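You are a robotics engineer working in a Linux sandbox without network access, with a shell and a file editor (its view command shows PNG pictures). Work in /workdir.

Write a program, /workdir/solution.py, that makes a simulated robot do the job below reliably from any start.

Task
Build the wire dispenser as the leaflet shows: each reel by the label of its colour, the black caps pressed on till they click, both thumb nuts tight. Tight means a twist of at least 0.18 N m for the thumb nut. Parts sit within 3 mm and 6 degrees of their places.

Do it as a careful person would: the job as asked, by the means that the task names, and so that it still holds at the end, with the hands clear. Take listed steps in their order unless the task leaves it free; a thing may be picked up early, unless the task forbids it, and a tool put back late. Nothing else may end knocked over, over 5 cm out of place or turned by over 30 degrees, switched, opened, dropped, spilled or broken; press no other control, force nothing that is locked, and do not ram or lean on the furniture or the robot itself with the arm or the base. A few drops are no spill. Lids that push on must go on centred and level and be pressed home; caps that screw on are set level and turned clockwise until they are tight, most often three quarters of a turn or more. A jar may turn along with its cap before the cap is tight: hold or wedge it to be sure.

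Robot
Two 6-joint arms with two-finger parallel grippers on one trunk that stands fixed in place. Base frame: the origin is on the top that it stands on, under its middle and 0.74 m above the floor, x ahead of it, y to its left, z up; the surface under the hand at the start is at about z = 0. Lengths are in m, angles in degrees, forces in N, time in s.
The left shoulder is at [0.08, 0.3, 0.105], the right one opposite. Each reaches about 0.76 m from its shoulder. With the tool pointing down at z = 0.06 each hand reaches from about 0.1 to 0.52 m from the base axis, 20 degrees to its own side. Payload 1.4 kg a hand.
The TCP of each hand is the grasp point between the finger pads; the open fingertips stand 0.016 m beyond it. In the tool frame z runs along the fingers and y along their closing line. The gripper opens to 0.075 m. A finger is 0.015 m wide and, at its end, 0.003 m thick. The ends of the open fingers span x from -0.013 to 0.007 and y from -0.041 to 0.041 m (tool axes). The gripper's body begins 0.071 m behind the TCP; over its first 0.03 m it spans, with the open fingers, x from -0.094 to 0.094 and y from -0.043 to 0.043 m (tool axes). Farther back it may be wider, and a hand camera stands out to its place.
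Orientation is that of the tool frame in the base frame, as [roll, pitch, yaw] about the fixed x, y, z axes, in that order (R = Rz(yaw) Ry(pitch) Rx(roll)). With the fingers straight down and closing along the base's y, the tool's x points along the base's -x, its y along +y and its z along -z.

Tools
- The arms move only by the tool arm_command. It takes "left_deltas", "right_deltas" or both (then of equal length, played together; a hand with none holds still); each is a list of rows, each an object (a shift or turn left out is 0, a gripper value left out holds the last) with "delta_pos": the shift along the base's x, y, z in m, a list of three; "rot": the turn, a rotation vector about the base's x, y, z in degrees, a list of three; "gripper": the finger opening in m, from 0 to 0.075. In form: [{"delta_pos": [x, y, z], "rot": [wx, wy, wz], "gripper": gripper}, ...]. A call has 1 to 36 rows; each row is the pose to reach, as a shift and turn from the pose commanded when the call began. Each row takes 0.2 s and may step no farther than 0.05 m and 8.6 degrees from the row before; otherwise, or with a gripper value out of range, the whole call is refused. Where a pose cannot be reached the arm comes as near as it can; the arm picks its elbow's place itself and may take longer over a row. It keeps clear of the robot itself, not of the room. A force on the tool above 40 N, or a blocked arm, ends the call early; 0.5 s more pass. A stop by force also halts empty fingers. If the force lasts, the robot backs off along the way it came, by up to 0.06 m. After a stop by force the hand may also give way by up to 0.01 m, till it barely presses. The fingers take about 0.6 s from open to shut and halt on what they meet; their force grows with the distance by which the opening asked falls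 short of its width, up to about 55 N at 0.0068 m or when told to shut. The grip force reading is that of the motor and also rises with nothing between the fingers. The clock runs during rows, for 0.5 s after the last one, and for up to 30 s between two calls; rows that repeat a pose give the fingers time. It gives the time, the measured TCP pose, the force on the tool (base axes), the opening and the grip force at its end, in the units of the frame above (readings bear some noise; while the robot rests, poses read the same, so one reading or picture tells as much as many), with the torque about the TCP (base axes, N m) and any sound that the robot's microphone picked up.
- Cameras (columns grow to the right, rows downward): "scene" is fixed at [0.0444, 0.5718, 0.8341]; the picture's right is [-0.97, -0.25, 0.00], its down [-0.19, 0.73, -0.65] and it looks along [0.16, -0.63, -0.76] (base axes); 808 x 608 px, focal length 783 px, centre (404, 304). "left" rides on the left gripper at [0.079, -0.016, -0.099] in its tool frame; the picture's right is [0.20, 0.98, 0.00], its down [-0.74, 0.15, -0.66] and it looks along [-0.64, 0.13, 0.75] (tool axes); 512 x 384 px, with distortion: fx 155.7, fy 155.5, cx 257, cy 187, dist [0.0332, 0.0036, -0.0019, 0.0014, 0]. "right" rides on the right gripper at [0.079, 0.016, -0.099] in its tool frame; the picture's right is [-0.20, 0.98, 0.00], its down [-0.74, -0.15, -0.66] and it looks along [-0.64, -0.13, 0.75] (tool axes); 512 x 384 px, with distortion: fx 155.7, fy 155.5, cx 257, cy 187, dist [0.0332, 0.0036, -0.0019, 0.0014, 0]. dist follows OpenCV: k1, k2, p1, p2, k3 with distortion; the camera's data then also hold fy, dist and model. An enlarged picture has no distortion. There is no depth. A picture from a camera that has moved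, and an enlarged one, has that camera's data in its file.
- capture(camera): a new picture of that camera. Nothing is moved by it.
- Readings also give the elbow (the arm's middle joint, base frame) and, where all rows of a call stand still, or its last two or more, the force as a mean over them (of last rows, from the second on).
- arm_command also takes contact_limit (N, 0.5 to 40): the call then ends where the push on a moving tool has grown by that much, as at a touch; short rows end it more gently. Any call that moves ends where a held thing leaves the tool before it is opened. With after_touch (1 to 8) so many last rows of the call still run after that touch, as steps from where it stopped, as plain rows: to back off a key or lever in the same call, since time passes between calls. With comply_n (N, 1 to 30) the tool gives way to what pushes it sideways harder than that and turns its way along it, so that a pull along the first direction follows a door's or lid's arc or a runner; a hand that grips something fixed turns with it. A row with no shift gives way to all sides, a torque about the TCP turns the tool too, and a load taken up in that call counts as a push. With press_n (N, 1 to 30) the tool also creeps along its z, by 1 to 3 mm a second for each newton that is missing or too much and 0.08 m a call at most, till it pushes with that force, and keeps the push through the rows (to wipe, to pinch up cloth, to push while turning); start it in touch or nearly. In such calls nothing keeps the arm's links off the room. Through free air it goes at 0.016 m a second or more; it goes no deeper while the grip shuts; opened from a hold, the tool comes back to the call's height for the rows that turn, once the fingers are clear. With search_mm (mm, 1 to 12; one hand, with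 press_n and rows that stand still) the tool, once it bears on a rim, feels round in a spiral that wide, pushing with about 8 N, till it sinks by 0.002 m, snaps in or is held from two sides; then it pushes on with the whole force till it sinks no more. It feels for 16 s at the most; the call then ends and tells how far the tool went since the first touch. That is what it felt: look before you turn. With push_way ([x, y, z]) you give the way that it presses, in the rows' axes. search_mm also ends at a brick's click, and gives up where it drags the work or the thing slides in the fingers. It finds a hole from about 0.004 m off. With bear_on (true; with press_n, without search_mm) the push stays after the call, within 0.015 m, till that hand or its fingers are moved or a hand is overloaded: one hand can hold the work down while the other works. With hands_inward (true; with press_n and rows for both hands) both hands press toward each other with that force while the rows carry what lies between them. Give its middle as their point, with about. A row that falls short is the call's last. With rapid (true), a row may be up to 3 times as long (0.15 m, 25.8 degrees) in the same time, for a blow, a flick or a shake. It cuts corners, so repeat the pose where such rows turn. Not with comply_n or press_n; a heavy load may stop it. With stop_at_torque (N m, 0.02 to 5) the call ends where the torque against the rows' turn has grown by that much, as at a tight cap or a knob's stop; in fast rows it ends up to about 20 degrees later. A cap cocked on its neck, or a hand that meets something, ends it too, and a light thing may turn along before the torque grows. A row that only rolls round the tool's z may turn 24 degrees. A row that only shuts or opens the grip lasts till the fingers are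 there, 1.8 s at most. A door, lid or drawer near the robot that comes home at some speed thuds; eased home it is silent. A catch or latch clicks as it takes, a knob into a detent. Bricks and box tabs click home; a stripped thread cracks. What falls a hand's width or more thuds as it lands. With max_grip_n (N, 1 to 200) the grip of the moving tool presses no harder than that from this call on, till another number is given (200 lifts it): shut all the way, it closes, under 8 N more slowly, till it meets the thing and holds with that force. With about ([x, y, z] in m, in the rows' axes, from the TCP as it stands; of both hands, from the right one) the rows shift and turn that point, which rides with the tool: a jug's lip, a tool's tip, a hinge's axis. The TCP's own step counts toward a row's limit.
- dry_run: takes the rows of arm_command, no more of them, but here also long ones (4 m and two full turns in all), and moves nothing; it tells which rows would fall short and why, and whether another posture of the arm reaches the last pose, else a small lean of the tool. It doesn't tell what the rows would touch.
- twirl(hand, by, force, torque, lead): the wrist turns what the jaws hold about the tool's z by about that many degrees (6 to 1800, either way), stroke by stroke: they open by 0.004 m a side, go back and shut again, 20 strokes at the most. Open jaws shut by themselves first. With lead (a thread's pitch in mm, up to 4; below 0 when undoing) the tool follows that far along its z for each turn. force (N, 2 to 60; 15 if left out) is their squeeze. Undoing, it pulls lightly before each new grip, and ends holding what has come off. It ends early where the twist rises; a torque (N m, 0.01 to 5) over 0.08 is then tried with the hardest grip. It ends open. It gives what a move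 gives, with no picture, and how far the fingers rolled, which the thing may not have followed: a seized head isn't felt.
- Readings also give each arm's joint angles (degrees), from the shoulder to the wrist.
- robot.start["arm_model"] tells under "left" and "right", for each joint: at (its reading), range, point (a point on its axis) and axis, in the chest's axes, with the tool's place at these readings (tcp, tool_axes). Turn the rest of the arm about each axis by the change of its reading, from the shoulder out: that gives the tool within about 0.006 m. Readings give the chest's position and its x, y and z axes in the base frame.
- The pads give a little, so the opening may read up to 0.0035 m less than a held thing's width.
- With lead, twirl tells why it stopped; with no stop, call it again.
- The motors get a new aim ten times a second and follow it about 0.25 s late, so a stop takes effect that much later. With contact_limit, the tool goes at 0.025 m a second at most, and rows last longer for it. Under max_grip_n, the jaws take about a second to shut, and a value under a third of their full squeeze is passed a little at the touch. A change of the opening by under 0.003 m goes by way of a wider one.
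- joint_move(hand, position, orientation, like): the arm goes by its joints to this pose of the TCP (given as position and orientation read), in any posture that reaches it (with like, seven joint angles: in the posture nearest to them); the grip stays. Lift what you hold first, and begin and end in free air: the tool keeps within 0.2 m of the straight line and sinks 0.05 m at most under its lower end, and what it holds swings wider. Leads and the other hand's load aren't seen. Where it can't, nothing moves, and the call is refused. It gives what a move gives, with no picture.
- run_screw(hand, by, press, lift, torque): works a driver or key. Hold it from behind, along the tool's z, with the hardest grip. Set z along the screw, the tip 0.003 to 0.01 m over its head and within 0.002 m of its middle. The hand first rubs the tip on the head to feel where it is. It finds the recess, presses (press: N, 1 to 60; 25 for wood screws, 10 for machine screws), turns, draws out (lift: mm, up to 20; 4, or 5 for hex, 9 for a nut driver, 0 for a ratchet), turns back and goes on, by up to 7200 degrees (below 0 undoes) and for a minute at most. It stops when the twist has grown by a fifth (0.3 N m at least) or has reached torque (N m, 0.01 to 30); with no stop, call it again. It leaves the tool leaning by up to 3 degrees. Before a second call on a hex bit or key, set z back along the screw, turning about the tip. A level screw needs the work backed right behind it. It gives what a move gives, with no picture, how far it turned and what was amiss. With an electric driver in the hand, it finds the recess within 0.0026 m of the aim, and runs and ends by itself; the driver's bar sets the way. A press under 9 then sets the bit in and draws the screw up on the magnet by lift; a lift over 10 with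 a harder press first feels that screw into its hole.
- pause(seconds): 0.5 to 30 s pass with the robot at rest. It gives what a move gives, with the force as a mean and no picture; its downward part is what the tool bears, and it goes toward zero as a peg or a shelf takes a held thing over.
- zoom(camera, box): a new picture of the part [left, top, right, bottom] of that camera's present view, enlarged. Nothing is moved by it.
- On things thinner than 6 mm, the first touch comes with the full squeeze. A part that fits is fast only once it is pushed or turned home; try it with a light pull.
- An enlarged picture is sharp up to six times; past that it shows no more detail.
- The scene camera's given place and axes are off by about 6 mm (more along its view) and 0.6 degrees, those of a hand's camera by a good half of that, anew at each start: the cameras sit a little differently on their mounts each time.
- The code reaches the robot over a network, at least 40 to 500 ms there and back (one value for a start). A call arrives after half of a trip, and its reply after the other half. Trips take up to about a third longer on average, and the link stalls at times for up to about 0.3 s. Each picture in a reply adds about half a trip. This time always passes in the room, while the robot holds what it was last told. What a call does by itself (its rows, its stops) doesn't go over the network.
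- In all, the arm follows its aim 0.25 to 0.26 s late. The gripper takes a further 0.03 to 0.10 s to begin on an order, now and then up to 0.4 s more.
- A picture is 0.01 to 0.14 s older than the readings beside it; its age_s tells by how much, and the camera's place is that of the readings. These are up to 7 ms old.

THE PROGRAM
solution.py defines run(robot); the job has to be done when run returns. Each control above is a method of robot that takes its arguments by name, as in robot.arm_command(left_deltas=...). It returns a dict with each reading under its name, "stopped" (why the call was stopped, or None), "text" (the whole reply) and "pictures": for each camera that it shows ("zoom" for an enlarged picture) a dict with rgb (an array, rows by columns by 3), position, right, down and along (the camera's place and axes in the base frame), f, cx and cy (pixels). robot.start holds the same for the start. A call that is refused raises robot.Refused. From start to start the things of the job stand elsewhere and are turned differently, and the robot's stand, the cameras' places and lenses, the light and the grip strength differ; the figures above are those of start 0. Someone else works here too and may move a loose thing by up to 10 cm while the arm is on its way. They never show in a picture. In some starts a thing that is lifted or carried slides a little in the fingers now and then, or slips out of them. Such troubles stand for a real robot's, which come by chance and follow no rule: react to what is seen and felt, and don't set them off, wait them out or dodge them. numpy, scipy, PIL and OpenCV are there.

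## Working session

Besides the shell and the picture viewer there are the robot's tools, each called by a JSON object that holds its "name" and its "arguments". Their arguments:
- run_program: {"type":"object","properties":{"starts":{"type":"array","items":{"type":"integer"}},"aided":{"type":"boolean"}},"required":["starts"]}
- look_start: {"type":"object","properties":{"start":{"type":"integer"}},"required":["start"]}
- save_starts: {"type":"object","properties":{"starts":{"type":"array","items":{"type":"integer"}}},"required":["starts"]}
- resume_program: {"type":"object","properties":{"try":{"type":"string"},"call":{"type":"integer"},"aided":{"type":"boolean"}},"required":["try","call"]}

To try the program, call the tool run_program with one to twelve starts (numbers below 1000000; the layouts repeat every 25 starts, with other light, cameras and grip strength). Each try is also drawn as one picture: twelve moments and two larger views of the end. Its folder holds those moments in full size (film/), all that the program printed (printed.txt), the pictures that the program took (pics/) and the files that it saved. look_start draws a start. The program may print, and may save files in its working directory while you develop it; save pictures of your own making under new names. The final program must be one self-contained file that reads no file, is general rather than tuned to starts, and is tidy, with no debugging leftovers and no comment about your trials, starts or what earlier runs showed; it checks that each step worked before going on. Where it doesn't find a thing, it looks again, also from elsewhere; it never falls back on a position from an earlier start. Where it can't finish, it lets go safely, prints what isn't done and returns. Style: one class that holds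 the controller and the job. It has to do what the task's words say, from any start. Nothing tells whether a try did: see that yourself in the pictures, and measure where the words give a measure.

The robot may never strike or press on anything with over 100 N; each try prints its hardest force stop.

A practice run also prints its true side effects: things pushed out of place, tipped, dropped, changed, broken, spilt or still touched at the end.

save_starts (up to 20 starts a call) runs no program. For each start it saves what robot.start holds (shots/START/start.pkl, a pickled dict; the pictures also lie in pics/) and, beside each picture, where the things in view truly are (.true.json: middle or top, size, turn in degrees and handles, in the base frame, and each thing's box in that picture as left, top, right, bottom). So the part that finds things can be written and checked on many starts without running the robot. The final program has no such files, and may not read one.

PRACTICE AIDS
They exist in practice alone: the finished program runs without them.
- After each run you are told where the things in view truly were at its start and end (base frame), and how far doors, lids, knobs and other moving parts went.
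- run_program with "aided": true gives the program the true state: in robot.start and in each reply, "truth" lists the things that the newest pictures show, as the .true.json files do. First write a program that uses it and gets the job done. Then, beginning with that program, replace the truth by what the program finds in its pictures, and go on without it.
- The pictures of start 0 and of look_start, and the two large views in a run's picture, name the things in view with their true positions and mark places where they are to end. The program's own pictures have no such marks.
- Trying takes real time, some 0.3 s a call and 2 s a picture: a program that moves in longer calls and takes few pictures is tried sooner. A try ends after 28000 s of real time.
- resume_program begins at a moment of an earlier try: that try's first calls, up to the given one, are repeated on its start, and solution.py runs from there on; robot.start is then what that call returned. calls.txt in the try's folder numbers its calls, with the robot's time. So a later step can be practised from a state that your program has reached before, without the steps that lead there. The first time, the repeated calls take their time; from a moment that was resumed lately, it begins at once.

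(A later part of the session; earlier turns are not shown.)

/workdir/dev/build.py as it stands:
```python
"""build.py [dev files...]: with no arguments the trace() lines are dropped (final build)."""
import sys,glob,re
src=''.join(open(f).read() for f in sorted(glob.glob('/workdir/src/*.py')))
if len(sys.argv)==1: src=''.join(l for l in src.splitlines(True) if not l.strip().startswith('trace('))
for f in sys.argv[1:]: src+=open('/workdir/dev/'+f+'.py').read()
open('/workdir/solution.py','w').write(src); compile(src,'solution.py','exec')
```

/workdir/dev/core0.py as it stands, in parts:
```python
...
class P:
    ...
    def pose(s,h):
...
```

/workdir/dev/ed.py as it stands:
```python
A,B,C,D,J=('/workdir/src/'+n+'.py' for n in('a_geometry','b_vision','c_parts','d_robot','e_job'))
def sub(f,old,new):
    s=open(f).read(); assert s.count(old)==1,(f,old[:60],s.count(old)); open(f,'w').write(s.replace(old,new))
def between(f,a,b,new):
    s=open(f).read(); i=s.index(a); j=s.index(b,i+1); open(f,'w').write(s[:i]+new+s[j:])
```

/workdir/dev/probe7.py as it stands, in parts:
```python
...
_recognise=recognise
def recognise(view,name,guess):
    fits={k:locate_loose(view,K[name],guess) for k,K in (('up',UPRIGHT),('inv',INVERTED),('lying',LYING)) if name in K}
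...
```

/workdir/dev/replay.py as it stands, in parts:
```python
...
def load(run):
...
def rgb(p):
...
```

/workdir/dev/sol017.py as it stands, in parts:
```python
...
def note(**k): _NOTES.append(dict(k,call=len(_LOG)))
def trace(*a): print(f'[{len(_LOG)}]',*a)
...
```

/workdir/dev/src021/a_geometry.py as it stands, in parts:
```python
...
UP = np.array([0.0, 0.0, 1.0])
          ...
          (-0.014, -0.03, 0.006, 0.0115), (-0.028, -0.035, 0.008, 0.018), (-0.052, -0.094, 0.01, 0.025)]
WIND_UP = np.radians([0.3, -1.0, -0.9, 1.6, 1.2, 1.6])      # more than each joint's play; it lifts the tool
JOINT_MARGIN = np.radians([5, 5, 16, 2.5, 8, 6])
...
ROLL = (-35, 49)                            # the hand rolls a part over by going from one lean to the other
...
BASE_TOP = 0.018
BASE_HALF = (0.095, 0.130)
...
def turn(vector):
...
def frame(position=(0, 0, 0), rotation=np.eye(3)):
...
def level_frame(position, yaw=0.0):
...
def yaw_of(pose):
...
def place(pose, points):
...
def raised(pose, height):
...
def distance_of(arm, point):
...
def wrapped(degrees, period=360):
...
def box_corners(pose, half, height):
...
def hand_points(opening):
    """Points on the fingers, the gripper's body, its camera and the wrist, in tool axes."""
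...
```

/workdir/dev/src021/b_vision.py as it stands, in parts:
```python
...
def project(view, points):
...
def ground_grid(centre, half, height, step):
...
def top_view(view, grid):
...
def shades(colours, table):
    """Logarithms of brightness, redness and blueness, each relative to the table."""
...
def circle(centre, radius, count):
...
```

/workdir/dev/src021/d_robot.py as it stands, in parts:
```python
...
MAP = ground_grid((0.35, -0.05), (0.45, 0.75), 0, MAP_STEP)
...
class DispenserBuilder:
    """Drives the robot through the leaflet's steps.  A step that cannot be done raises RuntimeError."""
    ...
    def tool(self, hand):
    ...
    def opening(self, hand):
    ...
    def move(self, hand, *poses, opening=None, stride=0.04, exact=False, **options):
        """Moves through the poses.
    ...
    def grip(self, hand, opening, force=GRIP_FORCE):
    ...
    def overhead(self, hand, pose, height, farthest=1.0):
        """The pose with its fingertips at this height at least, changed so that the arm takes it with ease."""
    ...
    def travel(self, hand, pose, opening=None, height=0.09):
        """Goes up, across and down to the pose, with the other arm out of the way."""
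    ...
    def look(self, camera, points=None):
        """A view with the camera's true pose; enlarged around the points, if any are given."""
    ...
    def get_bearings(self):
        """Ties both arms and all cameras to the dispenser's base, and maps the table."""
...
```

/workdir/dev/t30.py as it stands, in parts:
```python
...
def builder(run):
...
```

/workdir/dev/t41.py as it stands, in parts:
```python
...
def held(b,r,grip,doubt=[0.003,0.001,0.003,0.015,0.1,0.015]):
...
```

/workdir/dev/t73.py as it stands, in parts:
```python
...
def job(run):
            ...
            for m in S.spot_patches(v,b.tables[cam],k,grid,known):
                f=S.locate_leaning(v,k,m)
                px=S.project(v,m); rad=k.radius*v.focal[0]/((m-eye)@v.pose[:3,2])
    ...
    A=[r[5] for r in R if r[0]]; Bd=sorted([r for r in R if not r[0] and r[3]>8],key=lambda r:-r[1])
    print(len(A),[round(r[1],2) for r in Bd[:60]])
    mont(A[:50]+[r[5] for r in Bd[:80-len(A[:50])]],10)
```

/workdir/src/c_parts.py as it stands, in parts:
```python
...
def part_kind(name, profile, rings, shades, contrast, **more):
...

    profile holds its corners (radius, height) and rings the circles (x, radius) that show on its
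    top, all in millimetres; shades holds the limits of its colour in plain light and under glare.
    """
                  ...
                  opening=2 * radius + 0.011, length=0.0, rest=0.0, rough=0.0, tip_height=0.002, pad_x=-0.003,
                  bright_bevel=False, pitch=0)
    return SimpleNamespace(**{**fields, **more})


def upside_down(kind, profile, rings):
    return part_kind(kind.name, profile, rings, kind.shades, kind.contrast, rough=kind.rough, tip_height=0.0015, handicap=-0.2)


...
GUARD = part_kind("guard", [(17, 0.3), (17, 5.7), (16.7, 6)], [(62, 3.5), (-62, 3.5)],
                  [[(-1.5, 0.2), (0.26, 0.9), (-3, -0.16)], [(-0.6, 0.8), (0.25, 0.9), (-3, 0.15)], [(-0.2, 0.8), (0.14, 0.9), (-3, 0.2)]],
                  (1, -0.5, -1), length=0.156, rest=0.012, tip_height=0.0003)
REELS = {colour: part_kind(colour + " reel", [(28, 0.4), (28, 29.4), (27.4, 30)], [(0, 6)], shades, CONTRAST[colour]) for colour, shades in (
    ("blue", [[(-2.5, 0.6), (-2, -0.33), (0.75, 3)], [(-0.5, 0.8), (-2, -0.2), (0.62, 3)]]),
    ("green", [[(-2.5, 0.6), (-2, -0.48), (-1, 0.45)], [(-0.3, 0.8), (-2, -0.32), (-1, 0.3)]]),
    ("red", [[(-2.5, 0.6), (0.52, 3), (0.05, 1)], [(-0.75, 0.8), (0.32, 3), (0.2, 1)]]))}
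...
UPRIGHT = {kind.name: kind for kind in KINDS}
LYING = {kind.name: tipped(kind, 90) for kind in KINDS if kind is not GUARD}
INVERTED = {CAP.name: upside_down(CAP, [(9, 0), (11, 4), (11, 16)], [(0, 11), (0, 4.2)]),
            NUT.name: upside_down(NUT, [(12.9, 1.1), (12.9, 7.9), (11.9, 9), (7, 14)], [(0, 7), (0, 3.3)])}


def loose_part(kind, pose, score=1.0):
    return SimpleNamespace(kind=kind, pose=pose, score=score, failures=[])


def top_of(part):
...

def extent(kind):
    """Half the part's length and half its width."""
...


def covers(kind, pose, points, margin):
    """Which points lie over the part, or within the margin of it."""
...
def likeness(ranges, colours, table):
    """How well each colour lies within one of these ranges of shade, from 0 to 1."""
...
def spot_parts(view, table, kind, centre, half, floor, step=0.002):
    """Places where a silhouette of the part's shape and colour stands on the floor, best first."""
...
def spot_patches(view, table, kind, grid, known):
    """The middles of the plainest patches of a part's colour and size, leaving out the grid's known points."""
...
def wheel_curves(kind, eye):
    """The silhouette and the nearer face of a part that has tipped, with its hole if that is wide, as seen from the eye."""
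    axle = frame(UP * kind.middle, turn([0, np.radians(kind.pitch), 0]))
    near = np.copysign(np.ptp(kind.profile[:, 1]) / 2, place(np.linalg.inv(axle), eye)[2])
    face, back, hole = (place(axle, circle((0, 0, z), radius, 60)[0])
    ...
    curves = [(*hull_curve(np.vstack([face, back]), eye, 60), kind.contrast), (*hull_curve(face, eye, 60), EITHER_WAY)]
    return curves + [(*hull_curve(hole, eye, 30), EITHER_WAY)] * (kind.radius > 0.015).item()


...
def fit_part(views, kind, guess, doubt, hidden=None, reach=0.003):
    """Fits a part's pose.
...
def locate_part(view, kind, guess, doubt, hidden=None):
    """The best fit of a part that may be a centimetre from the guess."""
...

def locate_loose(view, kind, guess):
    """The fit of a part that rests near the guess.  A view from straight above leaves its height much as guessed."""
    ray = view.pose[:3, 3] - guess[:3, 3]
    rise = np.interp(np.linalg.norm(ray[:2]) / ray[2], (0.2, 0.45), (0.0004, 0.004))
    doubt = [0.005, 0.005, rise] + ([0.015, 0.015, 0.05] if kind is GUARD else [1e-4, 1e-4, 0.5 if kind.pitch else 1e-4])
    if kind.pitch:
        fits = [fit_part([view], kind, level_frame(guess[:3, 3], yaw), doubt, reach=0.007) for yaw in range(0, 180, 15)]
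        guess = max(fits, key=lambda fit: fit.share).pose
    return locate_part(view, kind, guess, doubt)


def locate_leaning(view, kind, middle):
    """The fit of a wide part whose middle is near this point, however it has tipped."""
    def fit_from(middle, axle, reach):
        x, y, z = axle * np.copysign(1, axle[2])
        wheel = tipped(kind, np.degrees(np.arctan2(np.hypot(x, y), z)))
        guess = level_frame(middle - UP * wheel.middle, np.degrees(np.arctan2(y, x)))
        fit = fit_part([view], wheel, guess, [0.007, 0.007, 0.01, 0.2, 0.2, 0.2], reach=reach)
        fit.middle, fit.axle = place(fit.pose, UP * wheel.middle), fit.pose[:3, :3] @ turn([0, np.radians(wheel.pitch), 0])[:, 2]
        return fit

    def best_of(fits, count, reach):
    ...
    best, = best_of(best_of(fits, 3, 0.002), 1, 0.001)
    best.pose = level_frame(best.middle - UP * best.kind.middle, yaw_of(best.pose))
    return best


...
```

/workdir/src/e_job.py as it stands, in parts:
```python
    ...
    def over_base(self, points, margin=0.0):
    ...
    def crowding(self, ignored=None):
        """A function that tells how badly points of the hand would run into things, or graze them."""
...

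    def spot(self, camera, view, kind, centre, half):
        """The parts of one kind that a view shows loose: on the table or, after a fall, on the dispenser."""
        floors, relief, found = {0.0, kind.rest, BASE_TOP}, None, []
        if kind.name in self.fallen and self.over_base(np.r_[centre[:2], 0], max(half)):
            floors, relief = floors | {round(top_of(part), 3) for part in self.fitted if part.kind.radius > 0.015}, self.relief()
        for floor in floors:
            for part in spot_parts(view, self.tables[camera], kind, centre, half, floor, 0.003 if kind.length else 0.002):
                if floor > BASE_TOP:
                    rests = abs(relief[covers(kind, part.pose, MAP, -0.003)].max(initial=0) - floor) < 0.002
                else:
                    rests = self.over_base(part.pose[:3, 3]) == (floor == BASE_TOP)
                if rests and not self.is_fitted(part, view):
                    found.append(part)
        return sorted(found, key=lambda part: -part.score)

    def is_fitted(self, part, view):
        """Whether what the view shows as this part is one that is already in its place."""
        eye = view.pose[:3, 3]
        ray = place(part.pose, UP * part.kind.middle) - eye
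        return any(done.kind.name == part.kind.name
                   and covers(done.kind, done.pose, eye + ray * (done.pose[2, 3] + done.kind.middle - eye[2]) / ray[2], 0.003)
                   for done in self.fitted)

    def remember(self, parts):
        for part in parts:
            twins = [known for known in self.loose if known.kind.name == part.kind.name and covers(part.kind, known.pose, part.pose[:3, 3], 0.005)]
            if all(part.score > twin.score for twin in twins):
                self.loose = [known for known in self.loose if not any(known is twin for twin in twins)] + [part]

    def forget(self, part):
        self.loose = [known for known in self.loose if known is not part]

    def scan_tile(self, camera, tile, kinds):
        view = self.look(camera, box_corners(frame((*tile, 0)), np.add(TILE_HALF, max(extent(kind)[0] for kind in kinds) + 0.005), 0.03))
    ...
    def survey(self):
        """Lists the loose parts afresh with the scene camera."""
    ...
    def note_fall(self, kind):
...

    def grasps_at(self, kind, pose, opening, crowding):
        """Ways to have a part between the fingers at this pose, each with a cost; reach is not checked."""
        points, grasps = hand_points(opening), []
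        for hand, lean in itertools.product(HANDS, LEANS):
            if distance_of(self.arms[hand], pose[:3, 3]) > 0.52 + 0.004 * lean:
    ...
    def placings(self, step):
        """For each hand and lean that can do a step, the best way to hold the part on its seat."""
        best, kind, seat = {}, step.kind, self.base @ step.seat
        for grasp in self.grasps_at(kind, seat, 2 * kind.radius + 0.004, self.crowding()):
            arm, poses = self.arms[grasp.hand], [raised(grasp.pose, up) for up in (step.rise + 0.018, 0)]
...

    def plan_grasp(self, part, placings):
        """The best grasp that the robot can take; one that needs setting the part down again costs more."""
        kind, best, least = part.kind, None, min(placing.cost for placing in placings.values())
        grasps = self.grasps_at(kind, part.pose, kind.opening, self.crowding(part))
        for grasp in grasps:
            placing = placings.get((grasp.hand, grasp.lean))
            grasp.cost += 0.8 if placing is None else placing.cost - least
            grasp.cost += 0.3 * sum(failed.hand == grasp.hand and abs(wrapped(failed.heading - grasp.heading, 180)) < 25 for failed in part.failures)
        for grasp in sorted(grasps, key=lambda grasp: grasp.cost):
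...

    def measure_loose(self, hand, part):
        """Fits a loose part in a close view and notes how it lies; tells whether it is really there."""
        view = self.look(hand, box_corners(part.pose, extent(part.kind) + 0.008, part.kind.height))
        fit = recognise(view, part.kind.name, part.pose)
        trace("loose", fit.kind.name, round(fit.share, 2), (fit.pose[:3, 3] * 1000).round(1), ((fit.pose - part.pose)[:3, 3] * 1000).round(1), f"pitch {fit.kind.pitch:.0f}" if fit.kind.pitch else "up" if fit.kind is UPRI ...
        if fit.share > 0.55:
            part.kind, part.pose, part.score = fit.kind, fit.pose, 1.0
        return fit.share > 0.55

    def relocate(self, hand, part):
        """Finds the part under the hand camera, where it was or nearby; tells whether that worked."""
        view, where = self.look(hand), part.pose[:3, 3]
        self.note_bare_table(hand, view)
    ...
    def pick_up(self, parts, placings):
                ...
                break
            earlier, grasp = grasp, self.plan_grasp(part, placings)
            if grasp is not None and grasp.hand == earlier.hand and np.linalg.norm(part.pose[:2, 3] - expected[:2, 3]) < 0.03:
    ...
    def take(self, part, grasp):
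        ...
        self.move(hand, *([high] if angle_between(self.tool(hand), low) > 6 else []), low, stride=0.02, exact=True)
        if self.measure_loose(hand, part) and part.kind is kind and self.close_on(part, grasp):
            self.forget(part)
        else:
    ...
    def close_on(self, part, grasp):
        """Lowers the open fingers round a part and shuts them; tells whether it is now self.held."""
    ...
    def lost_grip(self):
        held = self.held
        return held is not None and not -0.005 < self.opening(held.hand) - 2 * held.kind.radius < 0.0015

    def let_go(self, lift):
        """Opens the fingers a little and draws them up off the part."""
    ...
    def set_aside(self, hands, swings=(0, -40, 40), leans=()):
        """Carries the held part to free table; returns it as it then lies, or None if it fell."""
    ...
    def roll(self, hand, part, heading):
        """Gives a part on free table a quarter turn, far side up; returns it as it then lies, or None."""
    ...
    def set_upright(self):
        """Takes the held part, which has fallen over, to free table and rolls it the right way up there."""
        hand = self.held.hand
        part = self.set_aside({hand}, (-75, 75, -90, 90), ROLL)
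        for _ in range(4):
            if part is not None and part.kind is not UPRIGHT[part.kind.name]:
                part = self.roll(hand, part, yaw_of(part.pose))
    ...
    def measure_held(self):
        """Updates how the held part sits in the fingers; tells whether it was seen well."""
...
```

```bash
cd /workdir && cat > /tmp/e4.py <<'E'
from ed import *
# --- parts
sub(C,"bright_bevel=False, pitch=0)","bright_bevel=False, pitch=0, wide=bool(radius > 0.018))")
sub(C,'''def upside_down(kind, profile, rings):
    return''','''def upside_down(kind, profile, rings):
    """The part with its underside up.  A posture is believed if it fits better than upright by its handicap."""
    return''')
sub(C,"(kind.radius > 0.015).item()","kind.wide")
sub(C,"with its hole if that is wide, as seen from the eye","with the hole of a wide one, as seen from the eye")
sub(C,'''[(0, 7), (0, 3.3)])}
''','''[(0, 7), (0, 3.3)])}
LABEL_DOWN = {kind.name: upside_down(kind, 1000 * kind.profile, 1000 * kind.rings) for kind in REELS.values()}
''')
between(C,"def locate_loose(view, kind, guess):","def locate_leaning(",'''def locate_loose(view, kind, guess):
    """The fit of a part that rests near the guess.  A view from straight above leaves its height much as guessed."""
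    ray = view.pose[:3, 3] - guess[:3, 3]
    rise = np.interp(np.linalg.norm(ray[:2]) / ray[2], (0.2, 0.45), (0.0004, 0.004))
    doubt = [0.005, 0.005, rise] + ([0.015, 0.015, 0.05] if kind is GUARD else [1e-4, 1e-4, 0.5 if kind.pitch else 1e-4])
    if kind.pitch:
        starts = [level_frame(guess[:3, 3] + shift * ray * [1, 1, 0] / ray[2], yaw) for shift in (0, 0.008) for yaw in range(0, 180, 15)]
        guess = max((fit_part([view], kind, start, doubt, reach=0.007) for start in starts), key=lambda fit: fit.share).pose
    return locate_part(view, kind, guess, doubt)


def shows_colour(view, table, kind, axle, radius):
    """Whether a circle round this axle, on the part's nearer face, has the part's colour."""
    near = np.copysign(np.ptp(kind.profile[:, 1]) / 2, place(np.linalg.inv(axle), view.pose[:3, 3])[2])
    return likeness(kind.shades, top_view(view, place(axle, circle((0, 0, near), radius, 30)[0])[None]), table).mean() > 0.5


''')
sub(C,"def locate_leaning(view, kind, middle):","def locate_leaning(view, table, kind, middle):")
sub(C,'''        fit.middle, fit.axle = place(fit.pose, UP * wheel.middle), fit.pose[:3, :3] @ turn([0, np.radians(wheel.pitch), 0])[:, 2]
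        return fit
''','''        fit.middle, fit.axle = (fit.pose @ axle_frame(wheel))[:3, [3, 2]].T
        return fit
''')
sub(C,'''    best.pose = level_frame(best.middle - UP * best.kind.middle, yaw_of(best.pose))
    return best
''','''    best.share *= shows_colour(view, table, kind, best.pose @ axle_frame(best.kind), 0.85 * kind.radius)
    best.pose = level_frame(best.middle - UP * best.kind.middle, yaw_of(best.pose))
    return best
''')
sub(C,"    axle = frame(UP * kind.middle, turn([0, np.radians(kind.pitch), 0]))\n","    axle = axle_frame(kind)\n")
sub(C,"def extent(kind):",'''def axle_frame(kind):
    return frame(UP * kind.middle, turn([0, np.radians(kind.pitch), 0]))


def extent(kind):''')
s=open(C).read(); i=s.index("def recognise(")
open(C,'w').write(s[:i]+'''def recognise(view, table, part, fallen):
    """The fit of a loose part near where it is believed to be; the fit's kind tells which way up it lies."""
    name = part.kind.name
    best = locate_loose(view, UPRIGHT[name], part.pose)
    if fallen and name in LABEL_DOWN and shows_colour(view, table, best.kind, best.pose @ axle_frame(best.kind), 0.013):
        best.kind = LABEL_DOWN[name]
    for kind in (kinds[name] for kinds in (INVERTED, LYING) if name in kinds):
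        needed = max(best.weakest + kind.handicap, 0.7 if kind.pitch else 0.4)
        if needed < 1:
            fit = locate_loose(view, kind, part.pose)
            best = fit if fit.weakest > needed else best
    if fallen and part.kind.wide and best.share < 0.9:
        fit = locate_leaning(view, table, UPRIGHT[name], place(part.pose, UP * part.kind.middle))
        best = fit if fit.share > max(best.share + 0.1, 0.7) and fit.kind.pitch > 8 else best
    return best

''')
# --- job
between(J,"    def spot(self, camera, view, kind, centre, half):","    def remember(",'''    def spot(self, camera, view, kind, centre, half):
        """The parts of one kind that a view shows loose: flat on the table or, after a fall, anyhow."""
        floors, relief, found, table = {0.0, kind.rest, BASE_TOP}, None, [], self.tables[camera]
        if kind.name in self.fallen and self.over_base(np.r_[centre[:2], 0], max(half)):
            floors, relief = floors | {round(top_of(part), 3) for part in self.fitted if part.kind.radius > 0.015}, self.relief()
        for floor in floors:
            for part in spot_parts(view, table, kind, centre, half, floor, 0.003 if kind.length else 0.002):
                if floor > BASE_TOP:
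                    rests = abs(relief[covers(kind, part.pose, MAP, -0.003)].max(initial=0) - floor) < 0.002
                else:
                    rests = self.over_base(part.pose[:3, 3]) == (floor == BASE_TOP)
                found += [part] if rests else []
        if kind.name in self.fallen and kind.wide:
            grid = ground_grid(centre, np.add(half, kind.radius), 0.024, 0.002)
            middles = spot_patches(view, table, kind, grid, self.shows_fitted(view, kind, grid))
            fits = [locate_leaning(view, table, kind, middle) for middle in middles if self.clear_of_robot(middle)]
            found += [loose_part(fit.kind, fit.pose, 2 * fit.share - 1) for fit in fits if fit.share > 0.72 and fit.kind.pitch > 8]
        return sorted((part for part in found if not self.is_fitted(view, part)), key=lambda part: -part.score)

    def clear_of_robot(self, point):
        return all(distance_of(arm, point) > 0.08 for arm in self.arms.values())

    def shows_fitted(self, view, kind, points):
        """At which points the view shows a part of this kind that is already in its place."""
        eye, shown = view.pose[:3, 3], np.zeros(points.shape[:-1], bool)
        for done in (done for done in self.fitted if done.kind.name == kind.name):
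            shown |= covers(done.kind, done.pose, eye + (points - eye) * (done.pose[2, 3] + done.kind.middle - eye[2]) / (points - eye)[..., 2:], 0.003)
        return shown

    def is_fitted(self, view, part):
        return self.shows_fitted(view, part.kind, place(part.pose, UP * part.kind.middle))

''')
between(J,"    def measure_loose(self, hand, part):","    def relocate(",'''    def measure_loose(self, hand, part):
        """Fits a loose part in a close view and notes how it lies; tells whether it is really there."""
        view = self.look(hand, box_corners(part.pose, extent(part.kind) + 0.008, part.kind.height))
        fit = recognise(view, self.tables[hand], part, part.kind.name in self.fallen)
        trace("loose", fit.kind.name, round(fit.share, 2), (fit.pose[:3, 3] * 1000).round(1), ((fit.pose - part.pose)[:3, 3] * 1000).round(1), f"pitch {fit.kind.pitch:.0f}" if fit.kind.pitch else "up" if fit.kind is UPRIGHT[fit.kind.name] else "inverted", round(yaw_of(fit.pose), 1))
        sunk = self.over_base(fit.pose[:3, 3], -0.01) and fit.pose[2, 3] < BASE_TOP - 0.006
        if fit.share < 0.55 or sunk or self.is_fitted(view, fit):
            return False
        part.kind, part.pose, part.score = fit.kind, fit.pose, 1.0
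        return True

''')
sub(J,"    def grasps_at(self, kind, pose, opening, crowding):\n","    def grasps_at(self, kind, pose, points, crowding):\n")
sub(J,'''each with a cost; reach is not checked."""
        points, grasps = hand_points(opening), []
''','''each with a cost for these points of the hand."""
        grasps = []
''')
sub(J,"self.grasps_at(kind, seat, 2 * kind.radius + 0.004, self.crowding())","self.grasps_at(kind, seat, hand_points(2 * kind.radius + 0.004), self.crowding())")
sub(J,'''    def plan_grasp(self, part, placings):
        """The best grasp that the robot can take; one that needs setting the part down again costs more."""
''','''    def plan_grasp(self, part, placings, near_hand=None):
        """The best grasp that the robot can take.  Setting the part down again costs more, as does changing hands."""
''')
sub(J,"self.grasps_at(kind, part.pose, kind.opening, self.crowding(part))","self.grasps_at(kind, part.pose, np.vstack([hand_points(kind.opening), LINE_OF_SIGHT]), self.crowding(part))")
sub(J,"            grasp.cost += 0.8 if placing is None else placing.cost - least\n","            grasp.cost += (0.8 if placing is None else placing.cost - least) + 0.25 * (near_hand not in (None, grasp.hand))\n")
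sub(J,"earlier, grasp = grasp, self.plan_grasp(part, placings)","earlier, grasp = grasp, self.plan_grasp(part, placings, grasp.hand)")
sub(A,"WIND_UP = ","LINE_OF_SIGHT = [(0.02, 0, -0.024), (0.03, 0, -0.04), (0.04, 0, -0.056)]       # from a part to the hand camera\nWIND_UP = ")
sub(J,'''        if self.measure_loose(hand, part) and part.kind is kind and self.close_on(part, grasp):
''','''        seen = self.measure_loose(hand, part)
        turned = part.kind.length and abs(wrapped(yaw_of(part.pose) - grasp.heading, 180)) > 25
        if seen and not turned and same_posture(part.kind, kind) and self.close_on(part, grasp):
''')
sub(C,"def loose_part(",'''def same_posture(kind, other):
    return kind.profile is other.profile and abs(kind.pitch - other.pitch) < 20


def loose_part(''')
sub(J,"not -0.005 < self.opening(held.hand) - 2 * held.kind.radius < 0.0015","not 1.56 * held.kind.radius < self.opening(held.hand) < 2 * held.kind.radius + 0.0015")
sub(J,'''        """Takes the held part, which has fallen over, to free table and rolls it the right way up there."""
        hand = self.held.hand
        part = self.set_aside({hand}, (-75, 75, -90, 90), ROLL)
        for _ in range(4):
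''','''        """Takes the held part, which has fallen over, to free table.  There it drops flat or is rolled the right way up."""
        hand, drops_flat = self.held.hand, 0 < self.held.kind.pitch < 70
        part = self.set_aside({hand}) if drops_flat else self.set_aside({hand}, (-75, 75, -90, 90), ROLL)
        for _ in range(0 if drops_flat else 4):
''')
E
PYTHONPATH=dev python3 /tmp/e4.py && python3 dev/build.py hook && cat dev/t29.py | head -50; cat dev/probe7.py
```

```text
from replay import *
import solution as S,time
from types import SimpleNamespace as NS
lay=pickle.load(open('layouts.pkl','rb'))
names={'felt washer':S.WASHER,'spindle cap':S.CAP,'nylon roller':S.ROLLER,'thumb nut':S.NUT,'roller guard':S.GUARD,**{c+' wire reel':k for c,k in S.REELS.items()}}
for n in map(int,sys.argv[1:]):
    st=pickle.load(open(f'../shots/{n}/start.pkl','rb'))
    class R: start=st
    b=S.DispenserBuilder(R()); b.bare[:]=True
    v=S.make_view(st['pictures']['scene'],b.scene_pose)
    tab=S.table_colour(S.top_view(v,S.ground_grid((0.3,0),(0.2,0.35),0,0.005)))
    sc,pose,b.labels=S.match_labels(v,tab,(0.38,-0.05),(0.15,0.4),[0],[('blue','green','red')]); b.base=pose
    for t in lay[n]:
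        if t['name'] in names:
            k=names[t['name']]; b.loose.append(S.loose_part(k,S.level_frame((*t['centre'][:2],k.rest),t['yaw'])))
    out=[]; t0=time.time()
    for step in b.steps():
        try: pl=b.placings(step)
        except RuntimeError as e: out.append(f'!!{e}'); continue
        parts=b.likeliest(step.kind,.7)
        if not parts: out.append('(none '+step.kind.name+')'); b.fitted.append(NS(kind=step.kind,pose=b.base@step.seat)); continue
        plans=[(p,b.plan_grasp(p,pl)) for p in parts]
        p,g=min(plans,key=lambda x:np.inf if x[1] is None else x[1].cost)
        if g is None: out.append(f'!!NOGRASP {step.kind.name} {p.pose[:2,3].round(3)}')
        else:
            d=(g.hand,g.lean) in pl; c=g.cost-(0 if d else .8); pc=min(x.cost for x in pl.values())
            if c>.6 or pc>.6 or not d: out.append(f'{step.kind.name[-6:]}{"" if d else "*"}'+(f'({c:.1f},{pc:.1f},{p.pose[0,3]:.2f},{p.pose[1,3]:.2f},l{g.lean})' if c>.6 or pc>.6 else ''))
        b.forget(p); b.fitted.append(NS(kind=step.kind,pose=b.base@step.seat))
    print(n,round(sc,2),b.base[:2,3].round(2),round(time.time()-t0),' '.join(out),flush=True)

_force=[None]
_recognise=recognise
def recognise(view,name,guess):
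    fits={k:locate_loose(view,K[name],guess) for k,K in (('up',UPRIGHT),('inv',INVERTED),('lying',LYING)) if name in K}
    trace('   shares',_force[0],{k:(round(f.share,2),round(f.pose[2,3]*1000,1)) for k,f in fits.items()})
    note(what='posture',name=name,truth=_force[0],guess=guess)
    return fits[_force[0] if _force[0] in fits else 'up']
def _probe(robot):
    b=DispenserBuilder(robot); b.get_bearings()
    for kind in (NUT,CAP,ROLLER):
        step=next(s for s in b.steps() if s.kind is kind); _force[0]='up'
        trace('=====',kind.name)
        b.fetch(step); hand=b.held.hand
        part=b.set_aside({hand},(-75,75,-90,90),ROLL)
        for truth in ('lying','inv','lying','up')[:2 if kind is ROLLER else 4]:
            if part is None: break
            heading=yaw_of(part.pose)
            part=b.roll(hand,part,heading); _force[0]=truth
            if part is None: break
            if truth=='inv' and kind.name in INVERTED: part.kind=INVERTED[kind.name]
            trace('rolled to',truth,part.pose[:3,3].round(4),heading)
            az=azimuth_of(b.arms[hand],part.pose[:3,3])
            for sw,lean in ((0,6),(-50,18),(40,-10)):
                high,low=b.approach(hand,part.kind,grasp_pose(part.kind,part.pose[:3,3],az+sw,lean))
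                b.move(hand,raised(b.tool(hand),.02),high)
                if sw==0: note(what='wide',name=kind.name,truth=truth,guess=part.pose); b.look(hand)
                b.measure_loose(hand,loose_part(part.kind,part.pose))
            note(what='scene',name=kind.name,truth=truth,guess=part.pose); b.look('scene',box_corners(part.pose,(.12,.12),.03))
    b.withdraw()
_run=_probe
```

```bash
cd /workdir && cat > dev/probe10.py <<'E'

def _truth(b,name):
    return [((place(np.linalg.inv(b.base),t['centre'])*1000).round().astype(int).tolist(),t.get('tilt')) for t in _LOG[-1][2].get('truth') or [] if name[-3:]==t['name'][-3:] and ('reel' not in t['name'] or name[:3] in t['name'])]
def _probe(robot):
    b=DispenserBuilder(robot); b.get_bearings()
    rng=np.random.default_rng(int(abs(b.base[1,3])*1e6))
    _search=b.search
    def search(kind):
        for k,least in enumerate(_search(kind)):
            if kind.name in b.fallen and k>7:
                b.survey(); yield .45
                return
            yield least
    b.search=search
    steps=b.steps()
    if rng.random()<.34:
        trace('MODE rolls')
        for index,rolls in ((3,2),(6,1),(4,1),(9,1),(13,1),(5,2),(6,2),(13,3)):
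            if b.reading['time']>1350: break
            step=steps[index]; trace('=====',step.kind.name,rolls,b.reading['time'])
            try:
                b.fetch(step); hand=b.held.hand
                part=b.set_aside({hand},(-75,75,-90,90),ROLL)
                for k in range(rolls):
                    if part is None: break
                    if k==2: part.kind=INVERTED[part.kind.name]
                    part=b.roll(hand,part,yaw_of(part.pose))
                if b.held is not None: b.let_go(.02)
                where=b.tool(hand)[:3,3]*[1,1,0]
                b.note_fall(step.kind); b.look('scene',box_corners(frame(where),(.08,.08),0))
                trace('DROPPED',step.kind.name,where.round(3)); trace('TRUTH',_truth(b,step.kind.name))
                _likeliest=b.likeliest
                b.likeliest=lambda kind,least:[p for p in b.loose if p.kind.name==kind.name and p.score>least and (kind.wide or np.linalg.norm(p.pose[:2,3]-near[0])<.06)]
                near=[where[:2]]; _down=b.set_down
                def set_down(spot,heading): near[0]=spot[:2]; return _down(spot,heading)
                b.set_down=set_down
                try: b.fetch(step)
                finally: del b.likeliest,b.set_down
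                b.measure_held(); trace('RECOVERED',step.kind.name,_truth(b,step.kind.name))
                b.set_aside({b.held.hand})
            except RuntimeError as e:
                trace('FAILED',step.kind.name,e); b.put_away()
        b.withdraw(); return
    _fetch=b.fetch; state={}
    def fetch(step):
        placing=_fetch(step)
        while state.get('drop'):
            state['drop']-=1
            hand=placing.hand; here=b.tool(hand); goal=raised(placing.pose,step.rise+.01)
            pts=[here[:3,3]+(goal[:3,3]-here[:3,3])*s for s in np.linspace(0,.97,40)]
            pts=[p for p in pts if b.over_base(p,.012)] or [goal[:3,3]]
            p=pts[rng.integers(len(pts))]+np.r_[rng.normal(0,.012,2),0]
            b.travel(hand,b.overhead(hand,frame(np.r_[p[:2],0],goal[:3,:3]),.09))
            if not b.lost_grip():
                b.held=None; b.grip(hand,step.kind.opening+.004)
            b.held=None
            trace('DROPPED',step.kind.name,(np.linalg.inv(b.base)@b.tool(hand))[:3,3].round(3),b.reading['time'])
            b.move(hand,b.overhead(hand,raised(b.tool(hand),.03),.1))
            box=box_corners(b.base,np.add(BASE_HALF,.05),0)
            b.look(hand,box); note(what='drop',name=step.kind.name,fitted=list(b.fitted),hand=hand)
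            b.note_fall(step.kind)
            b.look('scene',box); note(what='dropscene',name=step.kind.name)
            trace('TRUTH',_truth(b,step.kind.name))
            placing=_fetch(step)
            b.measure_held(); trace('RECOVERED',step.kind.name,_truth(b,step.kind.name))
        return placing
    b.fetch=fetch
    for k,step in enumerate(steps[:6]):
        if b.reading['time']>1450: break
        state['drop']=[1,1,2,1,1,2][k]
        trace("=====",step.kind.name,step.seat[:2,3],b.reading["time"])
        try: b.fit(step)
        except RuntimeError as e:
            trace('FAILED',step.kind.name,e)
            try:
                b.put_away()
                if b.held is not None: b.let_go(.03)
            except RuntimeError: break
    b.withdraw()
_run=_probe
E
python3 dev/build.py hook && cd dev && (OMP_NUM_THREADS=1 python3 t29.py 0 2 4 6 8 10 12 14 16 18 20 22 24 > /tmp/a.txt & OMP_NUM_THREADS=1 python3 t29.py 1 3 5 7 9 11 13 15 17 19 21 23 > /tmp/b.txt; wait; cat /tmp/a.txt /tmp/b.txt | sort -n | cut -c1-220)
```

```text
0 0.42 [ 0.38 -0.08] 44 
1 0.15 [0.37 0.01] 38 (none nylon roller) mb nut*
2 0.4 [ 0.38 -0.28] 31 
3 0.27 [ 0.39 -0.2 ] 32 
4 0.22 [ 0.38 -0.18] 50 n reel(0.6,0.0,0.42,0.20,l36) roller(0.8,0.1,0.15,-0.32,l-20)
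5 0.67 [ 0.39 -0.17] 35 n reel*
6 0.43 [ 0.38 -0.03] 35 
7 0.42 [ 0.38 -0.17] 38 n reel(0.6,0.0,0.63,0.13,l36)
8 0.71 [ 0.38 -0.09] 49 washer* (none thumb nut)
9 0.68 [ 0.37 -0.16] 36 washer*
10 0.27 [ 0.38 -0.08] 43 washer(0.6,0.0,0.47,0.30,l36)
11 0.53 [ 0.38 -0.08] 40 
12 0.66 [ 0.39 -0.04] 46 
13 0.7 [0.36 0.03] 59 washer(0.8,0.0,0.13,0.22,l36)
14 0.41 [ 0.38 -0.11] 45 d reel(0.6,0.0,0.30,0.26,l36) (none nylon roller)
15 0.69 [ 0.38 -0.29] 40 e reel(0.6,0.0,0.49,0.12,l36) roller(1.7,0.1,0.38,-0.43,l6)
16 0.44 [ 0.38 -0.19] 34 n reel* (none nylon roller)
17 0.28 [ 0.37 -0.18] 39 n reel(0.6,0.0,0.47,0.15,l36)
18 0.42 [ 0.39 -0.18] 33 (none thumb nut)
19 0.33 [ 0.38 -0.08] 39 
20 0.59 [ 0.38 -0.08] 51 washer(0.6,0.0,0.23,0.28,l36) mb nut*
21 0.74 [0.39 0.03] 41 mb nut*
22 0.45 [ 0.39 -0.08] 54 mb nut*(0.6,0.2,0.13,-0.26,l-30)
23 0.67 [0.38 0.02] 46 mb nut*
24 0.57 [ 0.38 -0.27] 40 
```

```bash
cd /workdir/dev && cat > t74.py <<'E'
from t30 import *
import time
for run,k in (('021_start48',1),('021_start47',0),('021_start46',0),('021_start49',2),('021_start47',1),('021_start49',1),('021_start56',2),('021_start51',1)):
    b=builder(run); N=[n for n in load(run)[2] if n['what']=='drop']; n=N[k]
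    b.fitted=[S.SimpleNamespace(kind=S.UPRIGHT[d.kind.name],pose=d.pose) for d in n['fitted']]; kind=S.UPRIGHT[n['name']]; b.fallen={kind.name}
    ds=[m for m in load(run)[2] if m['what']=='dropscene'][k]
    for call in (n['call'],ds['call']):
        v=view(b,call); cam=b.L[call-1][1]['camera']; t=time.time()
        P=b.spot(cam,v,kind,b.base[:2,3],(.13,.22))
        b.look=lambda *a:v
        print(run,cam,round(time.time()-t,1),[(round(p.score,2),round(p.kind.pitch),p.pose[:3,3].round(3)) for p in P[:3]])
        if P and cam!='scene':
            print('   ',b.measure_loose(cam,P[0]))
            b.loose=[P[0]]; st=[s for s in b.steps() if s.kind is kind][-1]
            g=b.plan_grasp(P[0],b.placings(st),cam); print('   ',g and (g.hand,round(g.heading),g.lean,round(g.cost,2)))
E
OMP_NUM_THREADS=1 python3 t74.py 2>&1 | sed 's/np.float64//g; s/array//g'
```

```text
021_start48 left 4.7 [(np.float32(0.42), 0, ([0.409, 0.187, 0.   ]))]
[0] loose blue reel 0.71 [403.8 183.6  -1.1] [-5.1 -3.  -1.1] pitch 21 91.0
    True
    ('left', -89, 6, (0.1))
021_start48 scene 3.3 []
021_start47 right 4.3 [((0.49), 41, ([ 0.519, -0.08 ,  0.011])), ((0.48), 41, ([0.519, 0.075, 0.012])), ((0.48), 41, ([ 0.518, -0.051,  0.012]))]
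[0] loose felt washer 0.75 [514.9 -79.   14.3] [-4.   1.   3.5] pitch 41 -0.7
    True
    ('right', -1, 18, (0.09))
021_start47 scene 4.6 [((1.0), 49, ([0.479, 0.035, 0.003])), (np.float32(0.59), 0, ([0.473, 0.034, 0.018])), (np.float32(0.54), 0, ([0.48 , 0.033, 0.   ]))]
021_start46 left 4.3 [((0.85), 15, ([0.42 , 0.071, 0.017])), (np.float32(0.8), 0, ([0.419, 0.08 , 0.026])), ((0.52), 49, ([0.519, 0.107, 0.006]))]
[0] loose felt washer 0.93 [420.4  71.2  16.9] [-0. -0.  0.] pitch 15 -101.9
    True
    ('right', 78, 18, (0.36))
021_start46 scene 4.8 [((0.83), 15, ([0.421, 0.073, 0.013])), (np.float32(0.44), 0, ([0.418, 0.065, 0.018]))]
021_start49 right 3.3 [(np.float32(0.52), 0, ([ 0.386, -0.443,  0.   ]))]
[0] loose red reel 0.94 [ 383.8 -437.6   -1.7] [-2.2  5.8 -1.7] pitch 19 -89.5
    True
    ('right', -89, 6, (0.09))
021_start49 scene 3.5 [((0.53), 71, ([ 0.388, -0.357, -0.003]))]
021_start47 left 3.4 []
021_start47 scene 3.3 [(np.float32(0.95), 0, ([0.375, 0.111, 0.   ]))]
021_start49 right 3.2 [(np.float32(0.64), 0, ([ 0.504, -0.22 ,  0.   ])), ((0.61), 81, ([ 0.388, -0.272,  0.003])), (np.float32(0.4), 0, ([ 0.461, -0.222,  0.056]))]
[0] loose green reel 0.77 [ 505.  -220.1   -1.7] [ 0.9  0.1 -1.7] inverted -0.0
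    True
    ('right', -5, 18, (0.14))
021_start49 scene 3.7 [((0.55), 71, ([ 0.386, -0.278, -0.002]))]
021_start56 left 3.4 []
021_start56 scene 2.0 [((0.53), 73, ([ 0.386, -0.034, -0.003]))]
021_start51 left 1.8 []
021_start51 scene 1.9 []
```

```bash
cd /workdir && cat > /tmp/e5.py <<'E'
from ed import *
sub(C,'''    best.share *= shows_colour(view, table, kind, best.pose @ axle_frame(best.kind), 0.85 * kind.radius)
''','''    doubtful = abs(best.axle @ ray) < 0.25 and best.weakest < 0.9       # seen edge on, any straight line looks like it
    best.share *= not doubtful and shows_colour(view, table, kind, best.pose @ axle_frame(best.kind), 0.85 * kind.radius)
''')
sub(J,"(part for part in found if not self.is_fitted(view, part))","(part for part in found if self.could_be_loose(view, part))")
sub(J,'''    def is_fitted(self, view, part):
        return self.shows_fitted(view, part.kind, place(part.pose, UP * part.kind.middle))
''','''    def could_be_loose(self, view, part):
        sunk = self.over_base(part.pose[:3, 3], -0.01) and part.pose[2, 3] < BASE_TOP - 0.009
        return not sunk and not self.shows_fitted(view, part.kind, place(part.pose, UP * part.kind.middle))
''')
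sub(J,'''        sunk = self.over_base(fit.pose[:3, 3], -0.01) and fit.pose[2, 3] < BASE_TOP - 0.006
        if fit.share < 0.55 or sunk or self.is_fitted(view, fit):
''','''        if fit.share < 0.55 or not self.could_be_loose(view, fit):
''')
E
PYTHONPATH=dev python3 /tmp/e5.py && python3 dev/build.py hook && cd dev && sed -i 's/f=S.locate_leaning(v,k,m)/if not b.clear_of_robot(m): continue\n                f=S.locate_leaning(v,b.tables[cam],k,m); f.share*=b.could_be_loose(v,f)/; s/\[round(r\[1\],2) for r in Bd\[:60\]\]/[round(float(r[1]),2) for r in Bd[:60]]/; s/mont(A\[:50\].*/mont([r[5] for r in R if r[0] and r[1]<.8][:30]+[r[5] for r in Bd[:30]],10)/; s/if 1.*XX//' t73.py && sed -i 's/if n\[.what.\]!=.drop. or not/if n["what"]!="drop" or n["call"]>330 or not/' t73.py && time OMP_NUM_THREADS=1 python3 t73.py
```

```text
604
47 [1.0, 1.0, 1.0, 0.81, 0.81, 0.8, 0.8, 0.79, 0.79, 0.79, 0.79, 0.79, 0.79, 0.79, 0.77, 0.77, 0.77, 0.77, 0.77, 0.77, 0.77, 0.77, 0.77, 0.76, 0.76, 0.76, 0.75, 0.75, 0.75, 0.75, 0.75, 0.75, 0.74, 0.73, 0.73, 0.73, 0.73, 0.73, 0.72, 0.72, 0.72, 0.72, 0.71, 0.7, 0.7, 0.69, 0.69, 0.67, 0.67, 0.66, 0.65, 0.65, 0.65, 0.64, 0.48, 0.43, 0.42, 0.41, 0.39, 0.39]
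real	7m27.730s
user	13m27.632s
sys	0m3.121s
```

View /workdir/pics/t.png

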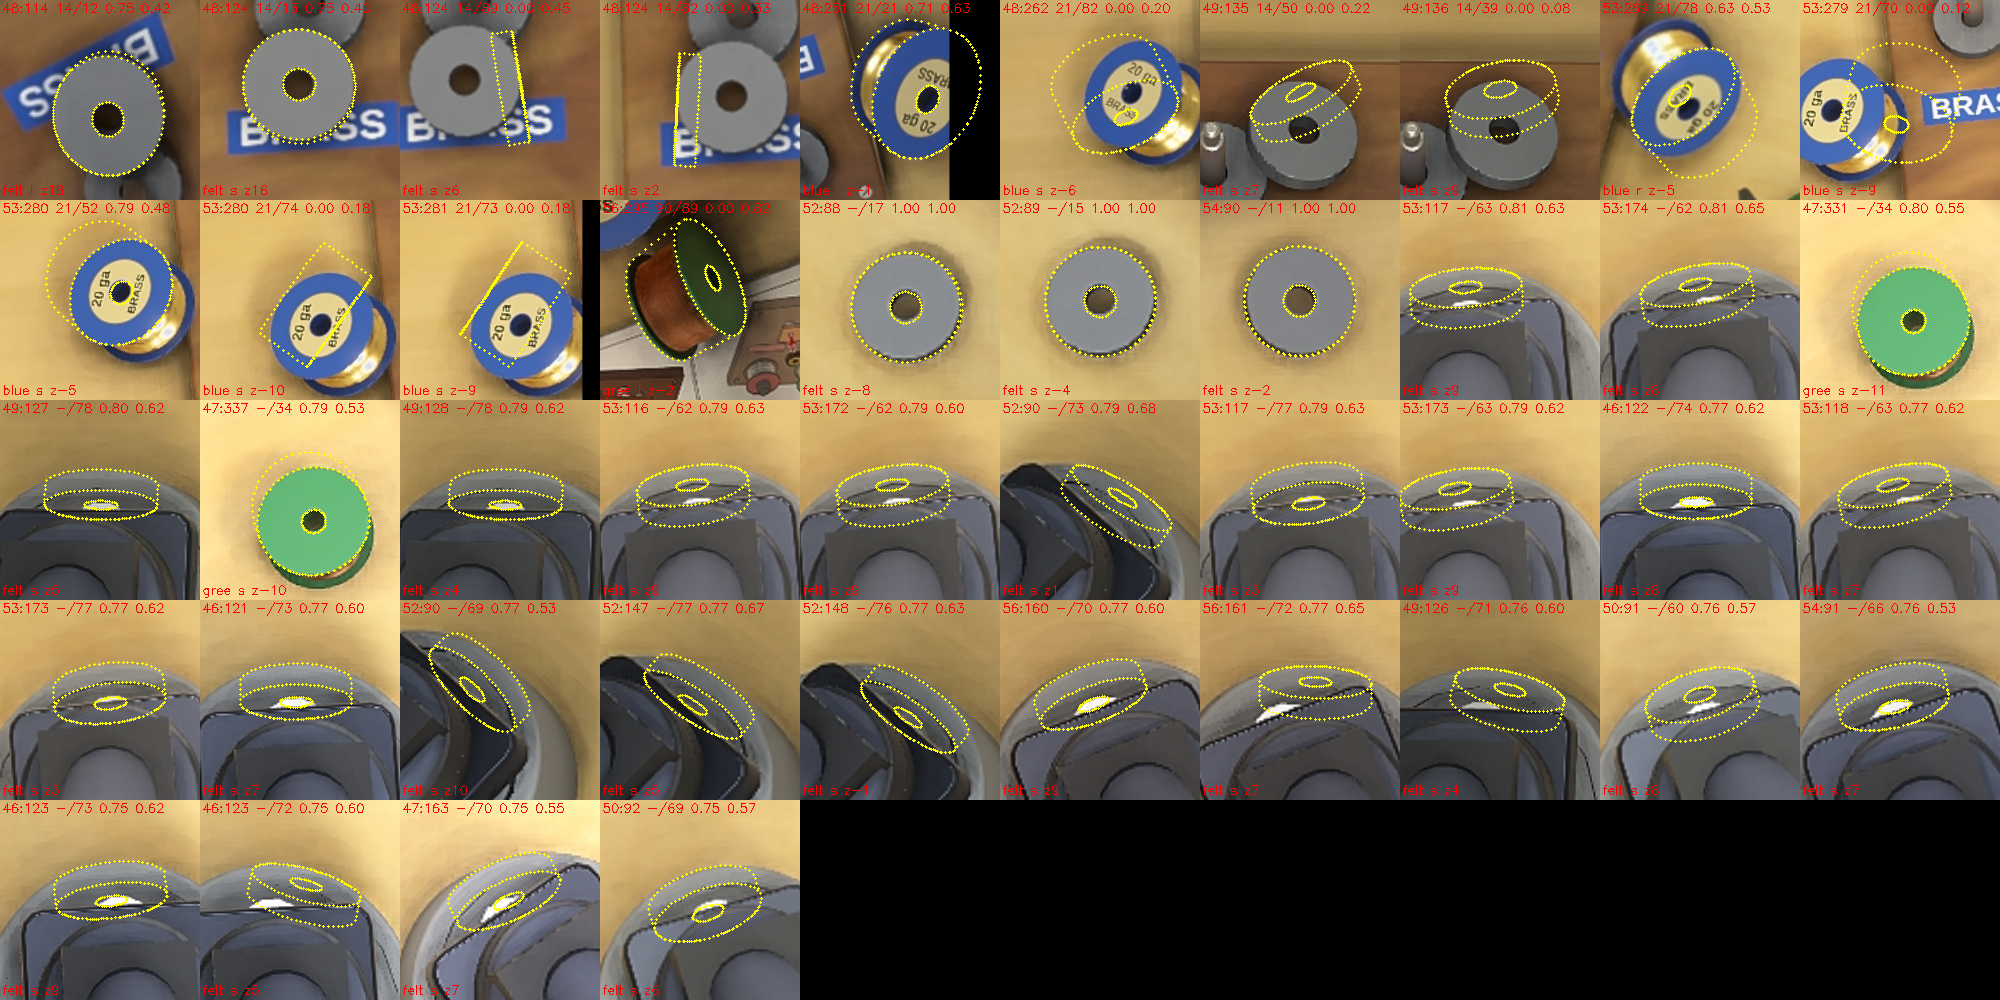

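```bash
cd /workdir && sed -i 's/distance_of(arm, point) > 0.08 for arm/distance_of(arm, point) > 0.12 for arm/' src/e_job.py && python3 dev/build.py hook && cd dev && cat > t75.py <<'E'
from t30 import *
D=pickle.load(open('tilt.pkl','rb')); seen=set()
for r,i,cam,c,name,centre,tilt in D:
    if name=='green reel' and tilt==90 and c=='zoom':
        if r not in seen: b=builder(r); seen.add(r)
        v=view(b,i); k=S.UPRIGHT[name]; px=S.project(v,centre); rad=k.radius*v.focal[0]/((centre-v.pose[:3,3])@v.pose[:3,2])
        if rad<15 or not(rad<px[0]<v.rgb.shape[1]-rad and rad<px[1]<v.rgb.shape[0]-rad) or (r=='021_start56' and i>370): continue
        grid=S.ground_grid(centre,(.08,.08),.024,.002); ms=S.spot_patches(v,b.tables[cam],k,grid,np.zeros(grid.shape[:2],bool))
        f=S.locate_leaning(v,b.tables[cam],k,centre)
        ax=f.pose@S.axle_frame(f.kind); near=np.copysign(.0148,S.place(np.linalg.inv(ax),v.pose[:3,3])[2])
        col=S.top_view(v,S.place(ax,S.circle((0,0,near),.024,30)[0])[None])
        print(r,i,cam,round(f.share,2),round(f.weakest,2),round(f.kind.pitch),np.median(col[0],0),np.median(S.shades(col,b.tables[cam])[0],0).round(2),[((m-centre)*1000).round() for m in ms])
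E
OMP_NUM_THREADS=1 python3 t75.py | head -20
```

```text
021_start46 818 scene 0.0 0.57 83 [ 73.37695 122.76611  69.70703] [-0.25 -0.58 -0.07] []
021_start46 823 scene 0.0 0.6 83 [ 83.42676  133.74219   73.890625] [-0.16 -0.57 -0.1 ] []
021_start46 834 scene 0.0 0.55 83 [ 72.5791  122.09375  69.11328] [-0.25 -0.58 -0.06] []
021_start46 839 scene 0.0 0.55 83 [ 81.03906 131.29883  73.68945] [-0.18 -0.59 -0.11] []
021_start46 870 scene 0.0 0.53 83 [ 73.109375 121.76758   66.93359 ] [-0.25 -0.59 -0.07] []
021_start46 875 scene 0.0 0.55 83 [ 80.8374  129.08154  71.35547] [-0.2 -0.6 -0.1] []
021_start56 295 left 0.0 0.82 89 [38.088867 53.54785  26.019531] [-1.   -0.42 -0.2 ] [array([16.,  2., -4.])]
021_start56 305 scene 0.0 0.7 84 [72.25098 96.37451 55.1084 ] [-0.29 -0.46 -0.03] []
021_start56 306 scene 0.0 0.72 84 [75.61572  96.865234 53.0625  ] [-0.29 -0.44 -0.05] []
021_start56 310 scene 0.0 0.7 84 [ 73.81836  102.831055  59.40625 ] [-0.23 -0.54 -0.04] []
021_start56 311 scene 0.0 0.7 84 [73.46289 95.64258 55.31299] [-0.3  -0.47 -0.01] []
021_start56 312 scene 0.0 0.68 84 [73.35596  91.40381  55.021973] [-0.34 -0.46 -0.03] []
021_start56 313 scene 0.0 0.57 84 [ 62.76758  100.08203   57.746094] [-0.25 -0.62 -0.04] []
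021_start56 321 scene 0.0 0.58 84 [70.91504  93.743164 53.984375] [-0.32 -0.44 -0.04] []
021_start56 322 scene 0.0 0.72 84 [75.506836 96.83545  54.44336 ] [-0.29 -0.44 -0.06] []
021_start56 326 scene 0.0 0.72 84 [68.8418   98.75781  56.916016] [-0.27 -0.53 -0.04] []
021_start56 327 scene 0.0 0.7 84 [75.47266 97.48389 57.50537] [-0.28 -0.49 -0.01] []
021_start56 328 scene 0.0 0.68 84 [74.74414  92.140625 54.8833  ] [-0.33 -0.47 -0.03] []
021_start56 332 right 0.0 0.15 83 [104.49463  93.44971  94.59277] [-0.49 -0.17  0.36] []
021_start56 334 right 0.0 0.35 71 [105.501465  76.37988   40.166992] [-0.69  0.09 -0.02] []
```

```bash
cd /workdir && cat > /tmp/e6.py <<'E'
from ed import *
sub(C,"[(-0.3, 0.8), (-2, -0.32), (-1, 0.3)]]),","[(-0.3, 0.8), (-2, -0.32), (-1, 0.3)], [(-2.5, -0.3), (-2, -0.34), (-1, 0.1)]]),")
sub(C,"shades holds the limits of its colour in plain light and under glare.","shades holds the limits of its colour in plain light, glare or shadow.")
E
PYTHONPATH=dev python3 /tmp/e6.py && python3 dev/build.py hook probe10
```

```text
(no output)
```

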